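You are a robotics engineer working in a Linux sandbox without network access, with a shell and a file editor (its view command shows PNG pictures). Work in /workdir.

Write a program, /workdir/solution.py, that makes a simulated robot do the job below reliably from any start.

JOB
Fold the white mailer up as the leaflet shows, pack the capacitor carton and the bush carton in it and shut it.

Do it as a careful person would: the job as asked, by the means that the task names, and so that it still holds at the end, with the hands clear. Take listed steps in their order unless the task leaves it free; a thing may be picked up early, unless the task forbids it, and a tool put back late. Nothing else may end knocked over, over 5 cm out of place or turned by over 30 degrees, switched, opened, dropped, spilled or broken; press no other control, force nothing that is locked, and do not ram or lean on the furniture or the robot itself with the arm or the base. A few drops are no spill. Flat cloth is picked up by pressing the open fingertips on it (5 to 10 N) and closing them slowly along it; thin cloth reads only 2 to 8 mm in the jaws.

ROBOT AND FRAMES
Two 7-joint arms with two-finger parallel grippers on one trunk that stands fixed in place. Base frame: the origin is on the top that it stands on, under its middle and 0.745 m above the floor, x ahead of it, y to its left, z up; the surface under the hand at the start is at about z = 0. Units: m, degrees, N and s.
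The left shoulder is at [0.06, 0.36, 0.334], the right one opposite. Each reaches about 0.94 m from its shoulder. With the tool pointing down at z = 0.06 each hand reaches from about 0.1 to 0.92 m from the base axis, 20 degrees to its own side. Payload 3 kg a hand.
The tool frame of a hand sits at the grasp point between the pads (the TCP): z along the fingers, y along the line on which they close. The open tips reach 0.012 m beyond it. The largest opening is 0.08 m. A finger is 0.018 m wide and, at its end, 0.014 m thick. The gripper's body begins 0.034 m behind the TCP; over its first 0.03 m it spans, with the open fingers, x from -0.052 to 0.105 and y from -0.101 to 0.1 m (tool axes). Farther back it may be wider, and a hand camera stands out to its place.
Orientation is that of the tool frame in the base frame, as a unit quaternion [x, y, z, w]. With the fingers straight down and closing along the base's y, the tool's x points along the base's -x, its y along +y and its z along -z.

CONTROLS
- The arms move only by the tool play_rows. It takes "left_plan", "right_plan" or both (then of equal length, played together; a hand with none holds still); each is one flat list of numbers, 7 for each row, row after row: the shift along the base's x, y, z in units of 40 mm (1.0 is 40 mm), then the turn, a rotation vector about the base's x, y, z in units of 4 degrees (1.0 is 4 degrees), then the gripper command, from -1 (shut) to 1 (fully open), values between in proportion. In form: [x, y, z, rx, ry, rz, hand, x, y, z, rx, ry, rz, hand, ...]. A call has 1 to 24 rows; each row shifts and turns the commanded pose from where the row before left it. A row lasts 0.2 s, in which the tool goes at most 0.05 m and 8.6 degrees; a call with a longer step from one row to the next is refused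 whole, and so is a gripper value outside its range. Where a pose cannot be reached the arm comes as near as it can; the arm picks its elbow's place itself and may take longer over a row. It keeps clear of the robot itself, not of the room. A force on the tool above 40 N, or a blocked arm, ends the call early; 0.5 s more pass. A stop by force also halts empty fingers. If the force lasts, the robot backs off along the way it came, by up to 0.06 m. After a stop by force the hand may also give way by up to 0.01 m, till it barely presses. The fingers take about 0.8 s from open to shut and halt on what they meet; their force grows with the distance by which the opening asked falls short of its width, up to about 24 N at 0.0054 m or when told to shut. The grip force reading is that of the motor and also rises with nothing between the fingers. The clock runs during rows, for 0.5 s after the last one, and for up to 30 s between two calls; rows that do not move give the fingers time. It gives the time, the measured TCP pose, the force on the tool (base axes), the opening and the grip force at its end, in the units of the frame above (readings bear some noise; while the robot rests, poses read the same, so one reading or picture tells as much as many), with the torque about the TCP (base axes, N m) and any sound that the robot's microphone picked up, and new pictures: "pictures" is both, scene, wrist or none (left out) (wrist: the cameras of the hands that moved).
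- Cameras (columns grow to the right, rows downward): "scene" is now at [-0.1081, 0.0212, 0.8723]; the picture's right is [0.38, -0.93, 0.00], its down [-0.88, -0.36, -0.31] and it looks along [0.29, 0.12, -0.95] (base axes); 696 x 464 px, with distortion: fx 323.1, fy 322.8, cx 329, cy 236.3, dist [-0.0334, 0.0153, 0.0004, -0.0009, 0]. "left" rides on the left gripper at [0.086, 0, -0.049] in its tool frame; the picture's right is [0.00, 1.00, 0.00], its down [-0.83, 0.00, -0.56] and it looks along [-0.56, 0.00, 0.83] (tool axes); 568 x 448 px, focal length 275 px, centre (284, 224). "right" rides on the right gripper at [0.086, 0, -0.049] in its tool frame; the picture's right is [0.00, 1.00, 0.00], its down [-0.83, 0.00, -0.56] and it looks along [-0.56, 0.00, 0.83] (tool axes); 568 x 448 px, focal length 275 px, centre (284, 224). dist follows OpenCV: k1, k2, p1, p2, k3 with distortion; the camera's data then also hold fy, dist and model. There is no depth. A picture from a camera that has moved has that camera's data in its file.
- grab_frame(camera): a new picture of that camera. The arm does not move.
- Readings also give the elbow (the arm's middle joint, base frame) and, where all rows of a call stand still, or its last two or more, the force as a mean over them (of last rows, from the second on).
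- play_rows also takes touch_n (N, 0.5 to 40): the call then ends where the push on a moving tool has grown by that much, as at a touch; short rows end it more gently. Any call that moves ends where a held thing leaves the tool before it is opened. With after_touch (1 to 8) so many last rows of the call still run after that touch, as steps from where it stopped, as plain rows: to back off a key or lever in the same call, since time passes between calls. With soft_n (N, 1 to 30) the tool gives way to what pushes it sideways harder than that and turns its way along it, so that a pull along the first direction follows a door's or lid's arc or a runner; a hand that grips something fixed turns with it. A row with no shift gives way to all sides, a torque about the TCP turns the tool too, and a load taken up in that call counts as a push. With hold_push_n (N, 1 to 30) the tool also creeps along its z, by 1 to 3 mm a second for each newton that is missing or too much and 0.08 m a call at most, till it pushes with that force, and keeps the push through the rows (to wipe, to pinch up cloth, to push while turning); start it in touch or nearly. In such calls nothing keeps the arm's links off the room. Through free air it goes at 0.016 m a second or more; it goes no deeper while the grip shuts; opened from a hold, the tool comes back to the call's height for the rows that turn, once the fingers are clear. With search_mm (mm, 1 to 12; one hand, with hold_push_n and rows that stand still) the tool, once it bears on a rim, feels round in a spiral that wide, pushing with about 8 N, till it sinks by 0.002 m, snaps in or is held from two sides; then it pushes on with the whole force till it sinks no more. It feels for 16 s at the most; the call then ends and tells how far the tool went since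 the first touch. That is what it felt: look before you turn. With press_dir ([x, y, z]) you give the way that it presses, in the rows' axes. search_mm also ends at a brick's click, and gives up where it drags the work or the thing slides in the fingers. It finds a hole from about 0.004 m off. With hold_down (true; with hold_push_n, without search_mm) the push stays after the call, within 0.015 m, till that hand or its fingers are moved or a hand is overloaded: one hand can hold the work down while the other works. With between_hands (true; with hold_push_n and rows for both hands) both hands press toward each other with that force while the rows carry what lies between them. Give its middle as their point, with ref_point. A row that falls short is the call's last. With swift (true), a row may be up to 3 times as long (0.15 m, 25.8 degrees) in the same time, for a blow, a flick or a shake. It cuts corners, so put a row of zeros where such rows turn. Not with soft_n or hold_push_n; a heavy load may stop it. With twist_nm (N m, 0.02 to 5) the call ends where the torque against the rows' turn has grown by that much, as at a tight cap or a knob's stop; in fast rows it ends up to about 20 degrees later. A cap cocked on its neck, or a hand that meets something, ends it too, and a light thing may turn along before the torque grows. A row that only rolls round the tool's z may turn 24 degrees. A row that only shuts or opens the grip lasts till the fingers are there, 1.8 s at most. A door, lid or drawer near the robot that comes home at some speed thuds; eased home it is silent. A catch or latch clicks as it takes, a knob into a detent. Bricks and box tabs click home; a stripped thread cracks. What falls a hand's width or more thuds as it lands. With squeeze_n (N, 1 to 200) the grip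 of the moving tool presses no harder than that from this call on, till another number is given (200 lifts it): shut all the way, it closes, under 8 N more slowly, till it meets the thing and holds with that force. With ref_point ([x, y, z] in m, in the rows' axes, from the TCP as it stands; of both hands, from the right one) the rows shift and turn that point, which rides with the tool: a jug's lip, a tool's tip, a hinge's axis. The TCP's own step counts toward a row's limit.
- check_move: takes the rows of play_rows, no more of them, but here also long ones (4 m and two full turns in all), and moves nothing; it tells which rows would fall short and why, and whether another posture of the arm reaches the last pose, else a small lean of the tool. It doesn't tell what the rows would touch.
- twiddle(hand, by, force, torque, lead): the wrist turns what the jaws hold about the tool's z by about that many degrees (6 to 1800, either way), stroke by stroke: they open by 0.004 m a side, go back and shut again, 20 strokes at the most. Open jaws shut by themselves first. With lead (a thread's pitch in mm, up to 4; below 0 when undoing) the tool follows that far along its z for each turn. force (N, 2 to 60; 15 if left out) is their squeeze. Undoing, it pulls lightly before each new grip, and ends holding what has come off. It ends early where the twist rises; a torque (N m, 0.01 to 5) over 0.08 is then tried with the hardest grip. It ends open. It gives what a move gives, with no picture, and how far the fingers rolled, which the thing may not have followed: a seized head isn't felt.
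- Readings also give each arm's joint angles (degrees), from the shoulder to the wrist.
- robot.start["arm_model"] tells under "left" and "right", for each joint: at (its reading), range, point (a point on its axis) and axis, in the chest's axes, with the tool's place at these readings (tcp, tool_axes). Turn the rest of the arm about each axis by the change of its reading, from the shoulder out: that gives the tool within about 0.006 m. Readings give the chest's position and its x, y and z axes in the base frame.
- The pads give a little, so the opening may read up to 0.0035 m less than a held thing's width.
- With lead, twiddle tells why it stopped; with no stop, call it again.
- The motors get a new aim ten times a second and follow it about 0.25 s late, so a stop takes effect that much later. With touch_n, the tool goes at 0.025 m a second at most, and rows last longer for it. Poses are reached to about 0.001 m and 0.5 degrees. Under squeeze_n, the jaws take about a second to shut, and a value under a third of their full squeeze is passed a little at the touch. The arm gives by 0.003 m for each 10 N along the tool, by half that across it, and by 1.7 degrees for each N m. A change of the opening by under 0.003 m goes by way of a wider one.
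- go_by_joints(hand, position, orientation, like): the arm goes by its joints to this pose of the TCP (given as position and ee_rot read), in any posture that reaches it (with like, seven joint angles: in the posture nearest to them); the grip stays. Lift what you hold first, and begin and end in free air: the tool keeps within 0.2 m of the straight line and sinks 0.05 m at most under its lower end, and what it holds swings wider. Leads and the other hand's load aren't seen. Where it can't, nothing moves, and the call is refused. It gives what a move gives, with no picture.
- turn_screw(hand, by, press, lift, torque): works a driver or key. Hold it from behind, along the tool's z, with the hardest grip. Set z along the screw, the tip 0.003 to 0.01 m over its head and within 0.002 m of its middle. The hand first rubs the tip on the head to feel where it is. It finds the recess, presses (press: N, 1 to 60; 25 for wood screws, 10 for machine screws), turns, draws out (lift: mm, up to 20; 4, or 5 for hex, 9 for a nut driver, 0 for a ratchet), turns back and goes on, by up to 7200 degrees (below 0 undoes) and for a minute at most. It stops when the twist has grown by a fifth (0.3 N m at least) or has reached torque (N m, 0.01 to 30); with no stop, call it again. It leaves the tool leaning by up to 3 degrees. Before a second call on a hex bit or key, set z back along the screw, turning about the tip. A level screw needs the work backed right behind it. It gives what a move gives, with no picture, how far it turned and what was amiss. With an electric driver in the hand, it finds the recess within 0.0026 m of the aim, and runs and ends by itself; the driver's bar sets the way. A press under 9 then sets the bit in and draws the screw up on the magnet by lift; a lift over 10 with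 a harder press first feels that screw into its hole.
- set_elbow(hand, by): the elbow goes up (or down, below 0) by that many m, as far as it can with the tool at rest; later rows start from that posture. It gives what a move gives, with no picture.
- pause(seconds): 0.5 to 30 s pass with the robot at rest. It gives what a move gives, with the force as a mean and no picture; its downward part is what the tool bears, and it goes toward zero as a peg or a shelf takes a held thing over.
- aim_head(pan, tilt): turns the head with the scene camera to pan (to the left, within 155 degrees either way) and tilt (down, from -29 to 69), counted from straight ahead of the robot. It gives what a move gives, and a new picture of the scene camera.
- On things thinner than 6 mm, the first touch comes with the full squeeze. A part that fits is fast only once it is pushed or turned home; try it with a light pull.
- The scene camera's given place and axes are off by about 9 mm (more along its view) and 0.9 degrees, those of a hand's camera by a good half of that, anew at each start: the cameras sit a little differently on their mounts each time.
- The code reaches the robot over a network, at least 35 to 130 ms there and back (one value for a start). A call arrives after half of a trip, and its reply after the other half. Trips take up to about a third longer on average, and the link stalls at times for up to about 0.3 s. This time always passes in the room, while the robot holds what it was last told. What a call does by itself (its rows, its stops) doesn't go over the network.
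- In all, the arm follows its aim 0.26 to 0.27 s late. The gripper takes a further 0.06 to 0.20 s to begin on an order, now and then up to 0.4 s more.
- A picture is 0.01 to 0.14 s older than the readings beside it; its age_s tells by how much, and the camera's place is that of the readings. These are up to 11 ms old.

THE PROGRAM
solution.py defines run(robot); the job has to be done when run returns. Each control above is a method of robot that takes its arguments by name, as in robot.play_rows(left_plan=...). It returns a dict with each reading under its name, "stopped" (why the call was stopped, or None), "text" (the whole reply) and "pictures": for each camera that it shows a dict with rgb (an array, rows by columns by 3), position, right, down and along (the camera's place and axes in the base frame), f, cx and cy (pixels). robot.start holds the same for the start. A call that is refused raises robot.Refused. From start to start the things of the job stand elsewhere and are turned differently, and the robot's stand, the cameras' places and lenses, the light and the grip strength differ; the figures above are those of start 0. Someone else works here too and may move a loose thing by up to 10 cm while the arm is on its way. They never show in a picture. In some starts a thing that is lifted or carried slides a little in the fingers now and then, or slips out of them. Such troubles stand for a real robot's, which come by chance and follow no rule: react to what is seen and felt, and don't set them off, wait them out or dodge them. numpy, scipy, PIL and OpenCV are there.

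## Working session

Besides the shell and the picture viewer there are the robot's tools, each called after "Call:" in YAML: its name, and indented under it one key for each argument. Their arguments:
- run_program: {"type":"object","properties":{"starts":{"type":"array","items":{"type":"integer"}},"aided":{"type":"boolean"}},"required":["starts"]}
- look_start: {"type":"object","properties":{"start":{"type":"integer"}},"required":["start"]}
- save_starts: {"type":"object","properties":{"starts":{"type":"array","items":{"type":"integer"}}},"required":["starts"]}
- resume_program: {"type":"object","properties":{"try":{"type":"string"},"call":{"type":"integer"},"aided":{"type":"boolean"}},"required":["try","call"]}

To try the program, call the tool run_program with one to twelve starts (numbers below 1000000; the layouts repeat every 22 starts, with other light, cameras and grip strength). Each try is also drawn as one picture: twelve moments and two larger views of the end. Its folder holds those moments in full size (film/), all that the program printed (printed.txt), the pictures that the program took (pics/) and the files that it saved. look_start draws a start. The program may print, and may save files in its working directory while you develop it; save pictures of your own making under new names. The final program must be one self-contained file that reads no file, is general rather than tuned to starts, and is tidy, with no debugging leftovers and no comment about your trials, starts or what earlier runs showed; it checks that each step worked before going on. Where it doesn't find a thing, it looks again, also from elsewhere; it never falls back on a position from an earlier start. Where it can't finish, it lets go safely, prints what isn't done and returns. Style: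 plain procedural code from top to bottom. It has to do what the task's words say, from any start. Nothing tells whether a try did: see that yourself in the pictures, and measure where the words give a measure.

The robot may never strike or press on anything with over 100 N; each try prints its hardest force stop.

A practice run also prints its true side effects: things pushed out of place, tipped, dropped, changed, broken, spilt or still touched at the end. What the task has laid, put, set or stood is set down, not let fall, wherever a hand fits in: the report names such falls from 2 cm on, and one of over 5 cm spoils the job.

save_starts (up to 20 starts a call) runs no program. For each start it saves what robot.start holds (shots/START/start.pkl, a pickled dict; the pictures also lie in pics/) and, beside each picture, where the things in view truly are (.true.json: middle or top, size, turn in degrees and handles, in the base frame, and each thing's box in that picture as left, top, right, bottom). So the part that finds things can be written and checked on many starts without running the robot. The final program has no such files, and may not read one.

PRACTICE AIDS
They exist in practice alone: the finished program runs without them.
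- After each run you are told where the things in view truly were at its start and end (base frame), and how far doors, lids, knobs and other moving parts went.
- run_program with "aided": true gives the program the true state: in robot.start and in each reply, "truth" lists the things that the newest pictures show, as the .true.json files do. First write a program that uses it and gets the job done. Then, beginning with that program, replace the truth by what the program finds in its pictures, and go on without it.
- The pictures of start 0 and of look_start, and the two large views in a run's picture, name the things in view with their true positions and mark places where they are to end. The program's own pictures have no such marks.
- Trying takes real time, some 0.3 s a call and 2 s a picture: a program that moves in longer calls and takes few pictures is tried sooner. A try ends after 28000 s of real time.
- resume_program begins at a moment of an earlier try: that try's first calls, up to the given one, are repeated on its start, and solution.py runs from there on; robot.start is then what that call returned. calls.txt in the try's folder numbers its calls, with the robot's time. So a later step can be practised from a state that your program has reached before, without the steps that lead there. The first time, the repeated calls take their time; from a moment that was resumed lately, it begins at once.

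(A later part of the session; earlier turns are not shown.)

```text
truly, at the end (base frame, m): white mailer middle [0.115, 0.006, 0.002], turned 101.0 degrees; capacitor carton middle [0.128, -0.025, 0.012], turned 12.0 degrees; white mailer inside top [0.111, 0.006, 0.003], turned 101.0 degrees; bush carton middle [0.119, 0.036, 0.012], turned 11.0 degrees; white mailer left wall top middle [0.131, -0.077, 0.061], turned to 81.0 degrees (shut 90.0, open 0.0); white mailer left front ear middle [0.163, -0.071, 0.032], turned to 89.4 degrees (shut 90.0, open 0.0); white mailer left lid wing middle [0.128, -0.066, 0.037], turned to 99.1 degrees (shut 90.0, open 0.0); white mailer left inner wall middle [0.131, -0.074, 0.033], turned to 98.2 degrees (shut 90.0, open 0.0); white mailer left outer wall middle [0.132, -0.08, 0.031], turned to 89.6 degrees (shut 90.0, open 0.0); white mailer lid middle [0.115, 0.006, 0.058], turned to 91.3 degrees (shut 90.0, open 0.0); white mailer front wall middle [0.169, 0.017, 0.031], turned to 83.6 degrees (shut 90.0, open 0.0); white mailer tuck flap middle [0.164, 0.016, 0.03], turned to 88.1 degrees (shut 90.0, open 0.0); white mailer back wall middle [0.064, -0.004, 0.031], turned to 91.3 degrees (shut 90.0, open 0.0); white mailer right wall top middle [0.098, 0.09, 0.061], turned to 88.0 degrees (shut 90.0, open 0.0); white mailer right lid wing middle [0.1, 0.078, 0.037], turned to 99.3 degrees (shut 90.0, open 0.0); white mailer right front ear middle [0.13, 0.096, 0.032], turned to 89.4 degrees (shut 90.0, open 0.0)
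truly, parts that move: white mailer left front ear turns from 90 (shut) to 0 (open) degrees: -0 at the start, -0 to 159.4 on the way, 89.4 at the end; white mailer front wall turns from 90 (shut) to 0 (open) degrees: 0 at the start, 0 to 125.2 on the way, 83.6 at the end; white mailer left outer wall turns from 90 (shut) to 0 (open) degrees: -0 at the start, -0 to 90.5 on the way, 89.6 at the end; white mailer left wall top turns from 90 (shut) to 0 (open) degrees: 0 at the start, -1.3 to 84 on the way, 81 at the end; white mailer left inner wall turns from 90 (shut) to 0 (open) degrees: 0 at the start, 0 to 128.4 on the way, 98.2 at the end; white mailer right front ear turns from 90 (shut) to 0 (open) degrees: -0 at the start, -0 to 158.2 on the way, 89.4 at the end; white mailer back wall turns from 90 (shut) to 0 (open) degrees: -0 at the start, -0.5 to 132 on the way, 91.3 at the end; white mailer right outer wall turns from 90 (shut) to 0 (open) degrees: -0 at the start, -0.1 to 90.5 on the way, 89.5 at the end
While packing the bush carton: the bush carton is not seen where it was
The mailer is folded, packed and shut.

start 81: the program ran to its end; ended at 1069 s after 667 calls; force stops 0; side effects: none; picture: runs/138_start81/film.png
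truly, at the start (base frame, m): white mailer middle [0.279, -0.248, 0.002], turned 66.0 degrees; capacitor carton middle [0.313, -0.474, 0.009], turned 36.0 degrees; white mailer inside top [0.276, -0.246, 0.003], turned 66.0 degrees; bush carton middle [0.214, -0.675, 0.009], turned 173.0 degrees; yellow t-shirt middle [0.039, -0.658, 0.032], its own corners (two of the hem, then the upper outer ends) [[0.06, -0.715, 0.001], [0.013, -0.665, 0.001], [0.049, -0.552, 0.004], [0.074, -0.63, 0.001]], the middle of its top edge [0.072, -0.643, 0.059], 18% lying open; white mailer right front ear middle [0.397, -0.182, 0.002], turned to -0.0 degrees (shut 90.0, open 0.0); white mailer right inner wall middle [0.354, -0.08, 0.002], turned to 0.0 degrees (shut 90.0, open 0.0); switch base leaflet middle [-0.229, -1.012, 0.468], turned 90.0 degrees; white mailer right wall top middle [0.341, -0.11, 0.002], turned to 0.0 degrees (shut 90.0, open 0.0); white mailer right outer wall middle [0.327, -0.14, 0.002], turned to -0.0 degrees (shut 90.0, open 0.0); white mailer front wall middle [0.354, -0.281, 0.002], turned to 0.0 degrees (shut 90.0, open 0.0); white mailer right back ear middle [0.25, -0.116, 0.002], turned to 0.0 degrees (shut 90.0, open 0.0)
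truly, at the end (base frame, m): white mailer middle [0.115, 0.006, 0.002], turned 101.0 degrees; capacitor carton middle [0.132, -0.024, 0.012], turned -168.0 degrees; white mailer inside top [0.111, 0.006, 0.003], turned 101.0 degrees; bush carton middle [0.118, 0.036, 0.012], turned 12.0 degrees; white mailer left wall top middle [0.132, -0.077, 0.061], turned to 86.8 degrees (shut 90.0, open 0.0); white mailer left front ear middle [0.164, -0.071, 0.032], turned to 89.4 degrees (shut 90.0, open 0.0); white mailer left lid wing middle [0.129, -0.066, 0.038], turned to 98.9 degrees (shut 90.0, open 0.0); white mailer left inner wall middle [0.131, -0.073, 0.032], turned to 92.5 degrees (shut 90.0, open 0.0); white mailer left outer wall middle [0.133, -0.08, 0.031], turned to 89.5 degrees (shut 90.0, open 0.0); white mailer lid middle [0.115, 0.006, 0.06], turned to 89.7 degrees (shut 90.0, open 0.0); white mailer tuck flap middle [0.164, 0.016, 0.033], turned to 89.5 degrees (shut 90.0, open 0.0); white mailer front wall middle [0.17, 0.017, 0.031], turned to 83.7 degrees (shut 90.0, open 0.0); white mailer back wall middle [0.064, -0.004, 0.031], turned to 91.3 degrees (shut 90.0, open 0.0); white mailer right wall top middle [0.098, 0.09, 0.061], turned to 87.7 degrees (shut 90.0, open 0.0); white mailer right lid wing middle [0.1, 0.079, 0.038], turned to 98.9 degrees (shut 90.0, open 0.0); white mailer right front ear middle [0.13, 0.096, 0.032], turned to 89.4 degrees (shut 90.0, open 0.0)
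truly, parts that move: white mailer right front ear turns from 90 (shut) to 0 (open) degrees: -0 at the start, -0 to 158.8 on the way, 89.4 at the end; white mailer right inner wall turns from 90 (shut) to 0 (open) degrees: 0 at the start, 0 to 128.1 on the way, 91.3 at the end; white mailer right wall top turns from 90 (shut) to 0 (open) degrees: 0 at the start, -2.1 to 90.1 on the way, 87.7 at the end; white mailer right outer wall turns from 90 (shut) to 0 (open) degrees: -0 at the start, -0 to 90.4 on the way, 89.5 at the end; white mailer front wall turns from 90 (shut) to 0 (open) degrees: 0 at the start, 0 to 125.8 on the way, 83.7 at the end; white mailer right back ear turns from 90 (shut) to 0 (open) degrees: 0 at the start, 0 to 144.9 on the way, 89.4 at the end; white mailer left inner wall turns from 90 (shut) to 0 (open) degrees: 0 at the start, 0 to 126.1 on the way, 92.5 at the end; white mailer left front ear turns from 90 (shut) to 0 (open) degrees: -0 at the start, -0 to 156.6 on the way, 89.4 at the end
While packing the capacitor carton: the capacitor carton is not seen where it was
The mailer is folded, packed and shut.

start 82: the program ran to its end; ended at 1027 s after 649 calls; force stops 0; side effects: none; picture: runs/138_start82/film.png
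truly, at the start (base frame, m): white mailer middle [0.184, -0.014, 0.002], turned -166.0 degrees; capacitor carton middle [0.056, 0.179, 0.009], turned 145.0 degrees; white mailer inside top [0.185, -0.018, 0.003], turned -166.0 degrees; bush carton middle [0.14, 0.196, 0.009], turned 85.0 degrees; mailer leaflet middle [0.496, -0.129, 0.133], turned -96.0 degrees; yellow t-shirt middle [0.311, 0.308, 0.032], its own corners (two of the hem, then the upper outer ends) [[0.29, 0.365, 0.001], [0.337, 0.315, 0.001], [0.301, 0.202, 0.004], [0.275, 0.28, 0.001]], the middle of its top edge [0.278, 0.293, 0.059], 18% lying open; green shorts middle [0.601, 0.265, 0.031], its own corners (two of the hem, then the upper outer ends) [[0.638, 0.234, 0.001], [0.675, 0.331, 0.002], [0.484, 0.33, 0.002], [0.559, 0.211, 0.002]], the middle of its top edge [0.5, 0.178, 0.001], 22% lying open; switch base leaflet middle [0.578, 0.662, 0.468], turned -90.0 degrees; white mailer left front ear middle [0.269, 0.09, 0.002], turned to -0.0 degrees (shut 90.0, open 0.0); white mailer left inner wall middle [0.361, 0.029, 0.002], turned to 0.0 degrees (shut 90.0, open 0.0); white mailer left wall top middle [0.33, 0.022, 0.002], turned to 0.0 degrees (shut 90.0, open 0.0)
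truly, at the end (base frame, m): white mailer middle [0.236, -0.098, 0.002], turned 101.0 degrees; capacitor carton middle [0.202, -0.679, 0.009], turned 35.0 degrees; white mailer inside top [0.232, -0.099, 0.003], turned 101.0 degrees; bush carton middle [0.285, -0.61, 0.009], turned 42.0 degrees; white mailer left front ear middle [0.316, -0.192, 0.028], turned to 0.3 degrees (shut 90.0, open 0.0); white mailer right lid wing middle [0.115, -0.021, 0.1], turned to -0.2 degrees (shut 90.0, open 0.0); white mailer right front ear middle [0.257, -0.008, 0.035], turned to 91.8 degrees (shut 90.0, open 0.0); mailer leaflet middle [0.497, -0.13, 0.133], turned -95.0 degrees; white mailer front wall middle [0.296, -0.086, 0.029], turned to 72.7 degrees (shut 90.0, open 0.0); white mailer right back ear middle [0.175, -0.021, 0.037], turned to 84.9 degrees (shut 90.0, open 0.0); white mailer left lid wing middle [0.154, -0.215, 0.1], turned to 0.0 degrees (shut 90.0, open 0.0); white mailer tuck flap middle [0.1, -0.125, 0.168], turned to -0.0 degrees (shut 90.0, open 0.0); white mailer lid middle [0.135, -0.118, 0.099], turned to -0.1 degrees (shut 90.0, open 0.0); white mailer right wall top middle [0.206, 0.05, 0.002], turned to -0.0 degrees (shut 90.0, open 0.0); white mailer right outer wall middle [0.212, 0.018, 0.002], turned to 0.0 degrees (shut 90.0, open 0.0); white mailer right inner wall middle [0.2, 0.082, 0.002], turned to -0.0 degrees (shut 90.0, open 0.0)
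truly, parts that move: white mailer left front ear turns from 90 (shut) to 0 (open) degrees: -0 at the start, -0 to 0.5 on the way, 0.3 at the end; white mailer left inner wall turns from 90 (shut) to 0 (open) degrees: 0 at the start, 0 to 0.5 on the way, 0.2 at the end; white mailer left wall top turns from 90 (shut) to 0 (open) degrees: 0 at the start, -0.5 to 0.4 on the way, 0.2 at the end; white mailer left lid wing turns from 90 (shut) to 0 (open) degrees: 0 at the start, 0 to 0 on the way, 0 at the end; white mailer tuck flap turns from 90 (shut) to 0 (open) degrees: -0 at the start, -0 to -0 on the way, -0 at the end; white mailer left outer wall turns from 90 (shut) to 0 (open) degrees: -0 at the start, -0.5 to 2.6 on the way, 0.3 at the end; white mailer front wall turns from 90 (shut) to 0 (open) degrees: 0 at the start, 0 to 125.3 on the way, 72.7 at the end; white mailer left back ear turns from 90 (shut) to 0 (open) degrees: 0 at the start, -0.1 to 0.2 on the way, -0.1 at the end
While folding the left ears: an ear does not stay in
While folding the left ears: an ear does not stay in
While folding the left ears: an ear does not stay in
While folding the left ears: an ear does not stay in
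While folding the left ears: an ear does not stay in
While folding the left ears: an ear does not stay in
While folding the left ears: an ear does not stay in
While folding the left ears: an ear does not stay in
Not done: folding the left ears, raising the left wall, rolling the left wall in, folding the right ears, raising the right wall, rolling the right wall in, packing the capacitor carton, packing the bush carton, folding the right wing, folding the left wing, folding the tuck flap, drawing the mailer near, creasing the lid, shutting the lid

start 84: the program ran to its end; ended at 1071 s after 663 calls; force stops 0; side effects: none; picture: runs/138_start84/film.png
truly, at the start (base frame, m): white mailer middle [0.211, -0.292, 0.002], turned 78.0 degrees; capacitor carton middle [0.172, -0.611, 0.009], turned -172.0 degrees; white mailer inside top [0.207, -0.292, 0.003], turned 78.0 degrees; bush carton middle [0.182, -0.751, 0.009], turned -14.0 degrees; yellow t-shirt middle [-0.011, -0.708, 0.032], its own corners (two of the hem, then the upper outer ends) [[0.01, -0.765, 0.001], [-0.037, -0.715, 0.001], [-0.001, -0.602, 0.004], [0.025, -0.68, 0.001]], the middle of its top edge [0.022, -0.693, 0.059], 18% lying open; white mailer left inner wall middle [0.172, -0.471, 0.002], turned to 0.0 degrees (shut 90.0, open 0.0); white mailer right front ear middle [0.313, -0.204, 0.002], turned to -0.0 degrees (shut 90.0, open 0.0); white mailer right inner wall middle [0.25, -0.113, 0.002], turned to 0.0 degrees (shut 90.0, open 0.0); white mailer left wall top middle [0.179, -0.44, 0.002], turned to 0.0 degrees (shut 90.0, open 0.0); white mailer right wall top middle [0.243, -0.145, 0.002], turned to 0.0 degrees (shut 90.0, open 0.0); green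 shorts middle [-0.301, -0.664, 0.031], its own corners (two of the hem, then the upper outer ends) [[-0.338, -0.633, 0.001], [-0.375, -0.73, 0.002], [-0.184, -0.73, 0.002], [-0.259, -0.611, 0.002]], the middle of its top edge [-0.2, -0.578, 0.001], 22% lying open; white mailer right outer wall middle [0.236, -0.177, 0.002], turned to -0.0 degrees (shut 90.0, open 0.0)
truly, at the end (base frame, m): white mailer middle [0.115, 0.007, 0.002], turned 103.0 degrees; capacitor carton middle [0.129, -0.022, 0.012], turned 13.0 degrees; white mailer inside top [0.111, 0.006, 0.003], turned 103.0 degrees; bush carton middle [0.117, 0.038, 0.012], turned -167.0 degrees; white mailer left wall top middle [0.134, -0.076, 0.061], turned to 84.6 degrees (shut 90.0, open 0.0); white mailer left front ear middle [0.166, -0.069, 0.032], turned to 89.4 degrees (shut 90.0, open 0.0); white mailer left lid wing middle [0.131, -0.065, 0.038], turned to 99.0 degrees (shut 90.0, open 0.0); white mailer left inner wall middle [0.133, -0.073, 0.032], turned to 94.7 degrees (shut 90.0, open 0.0); white mailer left outer wall middle [0.134, -0.08, 0.031], turned to 89.5 degrees (shut 90.0, open 0.0); white mailer lid middle [0.115, 0.007, 0.059], turned to 90.0 degrees (shut 90.0, open 0.0); white mailer tuck flap middle [0.164, 0.018, 0.032], turned to 89.2 degrees (shut 90.0, open 0.0); white mailer front wall middle [0.17, 0.019, 0.031], turned to 83.2 degrees (shut 90.0, open 0.0); white mailer back wall middle [0.064, -0.005, 0.031], turned to 91.3 degrees (shut 90.0, open 0.0); white mailer right wall top middle [0.096, 0.09, 0.061], turned to 80.5 degrees (shut 90.0, open 0.0); white mailer right lid wing middle [0.098, 0.078, 0.038], turned to 98.9 degrees (shut 90.0, open 0.0); white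 mailer right front ear middle [0.128, 0.097, 0.032], turned to 89.4 degrees (shut 90.0, open 0.0)
truly, parts that move: white mailer left inner wall turns from 90 (shut) to 0 (open) degrees: 0 at the start, 0 to 128 on the way, 94.7 at the end; white mailer right front ear turns from 90 (shut) to 0 (open) degrees: -0 at the start, -0 to 157.3 on the way, 89.4 at the end; white mailer right inner wall turns from 90 (shut) to 0 (open) degrees: 0 at the start, 0 to 128.7 on the way, 98.2 at the end; white mailer left wall top turns from 90 (shut) to 0 (open) degrees: 0 at the start, -2.5 to 88.2 on the way, 84.6 at the end; white mailer right wall top turns from 90 (shut) to 0 (open) degrees: 0 at the start, -0.3 to 83.2 on the way, 80.5 at the end; white mailer right outer wall turns from 90 (shut) to 0 (open) degrees: -0 at the start, -0.1 to 90.5 on the way, 89.5 at the end; white mailer left outer wall turns from 90 (shut) to 0 (open) degrees: -0 at the start, -0.1 to 90.7 on the way, 89.5 at the end; white mailer left front ear turns from 90 (shut) to 0 (open) degrees: -0 at the start, -0.5 to 162.7 on the way, 89.4 at the end
The mailer is folded, packed and shut.

start 86: the program ran to its end; ended at 1064 s after 635 calls; force stops 0; side effects: none; picture: runs/138_start86/film.png
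truly, at the start (base frame, m): white mailer middle [0.292, -0.315, 0.002], turned 105.0 degrees; white mailer inside top [0.288, -0.316, 0.003], turned 105.0 degrees; bush carton middle [0.384, -0.581, 0.009], turned -111.0 degrees; white mailer left inner wall middle [0.338, -0.492, 0.002], turned to 0.0 degrees (shut 90.0, open 0.0); white mailer left wall top middle [0.33, -0.461, 0.002], turned to 0.0 degrees (shut 90.0, open 0.0); white mailer left front ear middle [0.397, -0.399, 0.002], turned to -0.0 degrees (shut 90.0, open 0.0); white mailer left outer wall middle [0.322, -0.429, 0.002], turned to -0.0 degrees (shut 90.0, open 0.0); white mailer right front ear middle [0.343, -0.19, 0.002], turned to -0.0 degrees (shut 90.0, open 0.0); white mailer front wall middle [0.371, -0.295, 0.002], turned to 0.0 degrees (shut 90.0, open 0.0); white mailer right inner wall middle [0.246, -0.138, 0.002], turned to 0.0 degrees (shut 90.0, open 0.0); white mailer right wall top middle [0.254, -0.169, 0.002], turned to 0.0 degrees (shut 90.0, open 0.0); white mailer back wall middle [0.212, -0.336, 0.002], turned to -0.0 degrees (shut 90.0, open 0.0); white mailer right outer wall middle [0.262, -0.201, 0.002], turned to -0.0 degrees (shut 90.0, open 0.0); white mailer lid middle [0.135, -0.356, 0.002], turned to -0.0 degrees (shut 90.0, open 0.0); white mailer right back ear middle [0.187, -0.231, 0.002], turned to 0.0 degrees (shut 90.0, open 0.0)
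truly, at the end (base frame, m): white mailer middle [0.115, 0.008, 0.002], turned 101.0 degrees; capacitor carton middle [0.125, -0.026, 0.012], turned -169.0 degrees; white mailer inside top [0.111, 0.007, 0.003], turned 101.0 degrees; bush carton middle [0.116, 0.035, 0.012], turned 11.0 degrees; white mailer left wall top middle [0.131, -0.076, 0.061], turned to 81.5 degrees (shut 90.0, open 0.0); white mailer left front ear middle [0.163, -0.069, 0.032], turned to 89.4 degrees (shut 90.0, open 0.0); white mailer left lid wing middle [0.129, -0.064, 0.038], turned to 99.2 degrees (shut 90.0, open 0.0); white mailer left inner wall middle [0.13, -0.072, 0.033], turned to 97.7 degrees (shut 90.0, open 0.0); white mailer left outer wall middle [0.132, -0.079, 0.031], turned to 89.6 degrees (shut 90.0, open 0.0); white mailer lid middle [0.114, 0.008, 0.06], turned to 89.8 degrees (shut 90.0, open 0.0); white mailer tuck flap middle [0.164, 0.018, 0.032], turned to 89.3 degrees (shut 90.0, open 0.0); white mailer front wall middle [0.169, 0.019, 0.031], turned to 83.2 degrees (shut 90.0, open 0.0); white mailer back wall middle [0.064, -0.002, 0.031], turned to 91.3 degrees (shut 90.0, open 0.0); white mailer right wall top middle [0.098, 0.091, 0.061], turned to 77.1 degrees (shut 90.0, open 0.0); white mailer right lid wing middle [0.1, 0.08, 0.038], turned to 99.2 degrees (shut 90.0, open 0.0); white mailer right front ear middle [0.131, 0.098, 0.032], turned to 89.4 degrees (shut 90.0, open 0.0)
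truly, parts that move: white mailer left inner wall turns from 90 (shut) to 0 (open) degrees: 0 at the start, 0 to 128.6 on the way, 97.7 at the end; white mailer left wall top turns from 90 (shut) to 0 (open) degrees: 0 at the start, -2 to 85.8 on the way, 81.5 at the end; white mailer left front ear turns from 90 (shut) to 0 (open) degrees: -0 at the start, -0 to 154.3 on the way, 89.4 at the end; white mailer left outer wall turns from 90 (shut) to 0 (open) degrees: -0 at the start, -0 to 90.4 on the way, 89.6 at the end; white mailer right front ear turns from 90 (shut) to 0 (open) degrees: -0 at the start, -0 to 154.5 on the way, 89.4 at the end; white mailer front wall turns from 90 (shut) to 0 (open) degrees: 0 at the start, 0 to 125.3 on the way, 83.2 at the end; white mailer right inner wall turns from 90 (shut) to 0 (open) degrees: 0 at the start, 0 to 128.4 on the way, 101.7 at the end; white mailer right wall top turns from 90 (shut) to 0 (open) degrees: 0 at the start, -2.2 to 84.7 on the way, 77.1 at the end
The mailer is folded, packed and shut.

start 88: the program ran to its end; ended at 1179 s after 755 calls; force stops 0; side effects: none; picture: runs/138_start88/film.png
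truly, at the start (base frame, m): white mailer middle [0.19, -0.055, 0.002], turned 111.0 degrees; capacitor carton middle [0.035, 0.228, 0.009], turned -47.0 degrees; white mailer inside top [0.187, -0.056, 0.003], turned 111.0 degrees; bush carton middle [0.17, 0.215, 0.009], turned -129.0 degrees; mailer leaflet middle [0.495, -0.199, 0.133], turned -80.0 degrees; yellow t-shirt middle [0.311, 0.308, 0.032], its own corners (two of the hem, then the upper outer ends) [[0.29, 0.365, 0.001], [0.337, 0.315, 0.001], [0.301, 0.202, 0.004], [0.275, 0.28, 0.001]], the middle of its top edge [0.278, 0.293, 0.059], 18% lying open; switch base leaflet middle [0.578, 0.662, 0.468], turned -90.0 degrees; white mailer left front ear middle [0.304, -0.127, 0.002], turned to -0.0 degrees (shut 90.0, open 0.0); green shorts middle [0.601, 0.265, 0.031], its own corners (two of the hem, then the upper outer ends) [[0.638, 0.234, 0.001], [0.675, 0.331, 0.002], [0.484, 0.33, 0.002], [0.559, 0.211, 0.002]], the middle of its top edge [0.5, 0.178, 0.001], 22% lying open; white mailer front wall middle [0.267, -0.026, 0.002], turned to 0.0 degrees (shut 90.0, open 0.0); white mailer left outer wall middle [0.233, -0.165, 0.002], turned to -0.0 degrees (shut 90.0, open 0.0); white mailer left wall top middle [0.245, -0.196, 0.002], turned to 0.0 degrees (shut 90.0, open 0.0); white mailer left inner wall middle [0.256, -0.226, 0.002], turned to 0.0 degrees (shut 90.0, open 0.0); white mailer right front ear middle [0.227, 0.075, 0.002], turned to -0.0 degrees (shut 90.0, open 0.0)
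truly, at the end (base frame, m): white mailer middle [0.116, 0.007, 0.002], turned 101.0 degrees; capacitor carton middle [0.13, -0.026, 0.012], turned 10.0 degrees; white mailer inside top [0.112, 0.006, 0.003], turned 101.0 degrees; bush carton middle [0.119, 0.035, 0.012], turned -169.0 degrees; white mailer left wall top middle [0.132, -0.077, 0.061], turned to 83.0 degrees (shut 90.0, open 0.0); white mailer left front ear middle [0.164, -0.071, 0.032], turned to 89.4 degrees (shut 90.0, open 0.0); white mailer left lid wing middle [0.129, -0.066, 0.038], turned to 99.0 degrees (shut 90.0, open 0.0); white mailer left inner wall middle [0.131, -0.073, 0.032], turned to 96.2 degrees (shut 90.0, open 0.0); white mailer left outer wall middle [0.132, -0.08, 0.031], turned to 89.6 degrees (shut 90.0, open 0.0); white mailer lid middle [0.116, 0.007, 0.059], turned to 90.2 degrees (shut 90.0, open 0.0); white mailer front wall middle [0.171, 0.017, 0.031], turned to 83.5 degrees (shut 90.0, open 0.0); white mailer tuck flap middle [0.165, 0.016, 0.032], turned to 89.1 degrees (shut 90.0, open 0.0); white mailer left back ear middle [0.103, -0.082, 0.029], turned to 89.5 degrees (shut 90.0, open 0.0); white mailer back wall middle [0.065, -0.003, 0.031], turned to 91.3 degrees (shut 90.0, open 0.0); white mailer right wall top middle [0.1, 0.091, 0.061], turned to 87.5 degrees (shut 90.0, open 0.0); white mailer right lid wing middle [0.102, 0.079, 0.038], turned to 99.1 degrees (shut 90.0, open 0.0)
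truly, parts that move: white mailer left front ear turns from 90 (shut) to 0 (open) degrees: -0 at the start, -0 to 155.3 on the way, 89.4 at the end; white mailer front wall turns from 90 (shut) to 0 (open) degrees: 0 at the start, 0 to 124.7 on the way, 83.5 at the end; white mailer left outer wall turns from 90 (shut) to 0 (open) degrees: -0 at the start, -0 to 90.5 on the way, 89.6 at the end; white mailer left wall top turns from 90 (shut) to 0 (open) degrees: 0 at the start, -0.6 to 86.9 on the way, 83 at the end; white mailer left inner wall turns from 90 (shut) to 0 (open) degrees: 0 at the start, 0 to 123.9 on the way, 96.2 at the end; white mailer right front ear turns from 90 (shut) to 0 (open) degrees: -0 at the start, -0 to 158 on the way, 89.4 at the end; white mailer right inner wall turns from 90 (shut) to 0 (open) degrees: 0 at the start, 0 to 127 on the way, 91.7 at the end; white mailer right wall top turns from 90 (shut) to 0 (open) degrees: 0 at the start, -1 to 89.9 on the way, 87.5 at the end
The mailer is folded, packed and shut.

start 93: the program ran to its end; ended at 1268 s after 778 calls; force stops 0; side effects: none; picture: runs/138_start93/film.png
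truly, at the start (base frame, m): white mailer middle [0.169, -0.024, 0.002], turned 159.0 degrees; capacitor carton middle [0.013, 0.199, 0.009], turned -82.0 degrees; white mailer inside top [0.168, -0.028, 0.003], turned 159.0 degrees; bush carton middle [0.138, 0.209, 0.009], turned 47.0 degrees; yellow t-shirt middle [0.311, 0.308, 0.032], its own corners (two of the hem, then the upper outer ends) [[0.29, 0.365, 0.001], [0.337, 0.315, 0.001], [0.301, 0.202, 0.004], [0.275, 0.28, 0.001]], the middle of its top edge [0.278, 0.293, 0.059], 18% lying open; mailer leaflet middle [0.483, -0.14, 0.133], turned -103.0 degrees; switch base leaflet middle [0.578, 0.662, 0.468], turned -90.0 degrees; green shorts middle [0.601, 0.265, 0.031], its own corners (two of the hem, then the upper outer ends) [[0.638, 0.234, 0.001], [0.675, 0.331, 0.002], [0.484, 0.33, 0.002], [0.559, 0.211, 0.002]], the middle of its top edge [0.5, 0.178, 0.001], 22% lying open; white mailer left inner wall middle [0.341, -0.089, 0.002], turned to 0.0 degrees (shut 90.0, open 0.0); white mailer left front ear middle [0.299, 0.013, 0.002], turned to -0.0 degrees (shut 90.0, open 0.0); white mailer left wall top middle [0.31, -0.077, 0.002], turned to 0.0 degrees (shut 90.0, open 0.0)
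truly, at the end (base frame, m): white mailer middle [0.116, 0.008, 0.002], turned 100.0 degrees; capacitor carton middle [0.131, -0.022, 0.012], turned -170.0 degrees; white mailer inside top [0.112, 0.008, 0.003], turned 100.0 degrees; bush carton middle [0.117, 0.038, 0.012], turned 10.0 degrees; white mailer left wall top middle [0.13, -0.076, 0.061], turned to 80.4 degrees (shut 90.0, open 0.0); white mailer left front ear middle [0.162, -0.07, 0.032], turned to 89.4 degrees (shut 90.0, open 0.0); white mailer left lid wing middle [0.127, -0.064, 0.037], turned to 98.9 degrees (shut 90.0, open 0.0); white mailer left inner wall middle [0.129, -0.072, 0.033], turned to 98.8 degrees (shut 90.0, open 0.0); white mailer left outer wall middle [0.13, -0.079, 0.031], turned to 89.6 degrees (shut 90.0, open 0.0); white mailer lid middle [0.115, 0.008, 0.059], turned to 90.7 degrees (shut 90.0, open 0.0); white mailer front wall middle [0.17, 0.018, 0.031], turned to 84.0 degrees (shut 90.0, open 0.0); white mailer tuck flap middle [0.165, 0.017, 0.031], turned to 88.6 degrees (shut 90.0, open 0.0); white mailer left back ear middle [0.101, -0.08, 0.029], turned to 89.5 degrees (shut 90.0, open 0.0); white mailer back wall middle [0.064, 0.0, 0.031], turned to 91.3 degrees (shut 90.0, open 0.0); white mailer right wall top middle [0.101, 0.092, 0.061], turned to 83.0 degrees (shut 90.0, open 0.0); white mailer right lid wing middle [0.103, 0.081, 0.037], turned to 99.1 degrees (shut 90.0, open 0.0)
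truly, parts that move: white mailer left inner wall turns from 90 (shut) to 0 (open) degrees: 0 at the start, 0 to 129.3 on the way, 98.8 at the end; white mailer left front ear turns from 90 (shut) to 0 (open) degrees: -0 at the start, -0.1 to 158.1 on the way, 89.4 at the end; white mailer left wall top turns from 90 (shut) to 0 (open) degrees: 0 at the start, -2.3 to 83.9 on the way, 80.4 at the end; white mailer left outer wall turns from 90 (shut) to 0 (open) degrees: -0 at the start, -0 to 90.4 on the way, 89.6 at the end; white mailer left back ear turns from 90 (shut) to 0 (open) degrees: 0 at the start, 0 to 152.1 on the way, 89.5 at the end; white mailer left lid wing turns from 90 (shut) to 0 (open) degrees: 0 at the start, -9 to 172 on the way, 98.9 at the end; white mailer front wall turns from 90 (shut) to 0 (open) degrees: 0 at the start, 0 to 126.7 on the way, 84 at the end; white mailer right front ear turns from 90 (shut) to 0 (open) degrees: -0 at the start, -0 to 156.8 on the way, 89.4 at the end
While packing the capacitor carton: stopped (right hand): the held thing left the tool; the commanded pose is now the measured one
The mailer is folded, packed and shut.
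```

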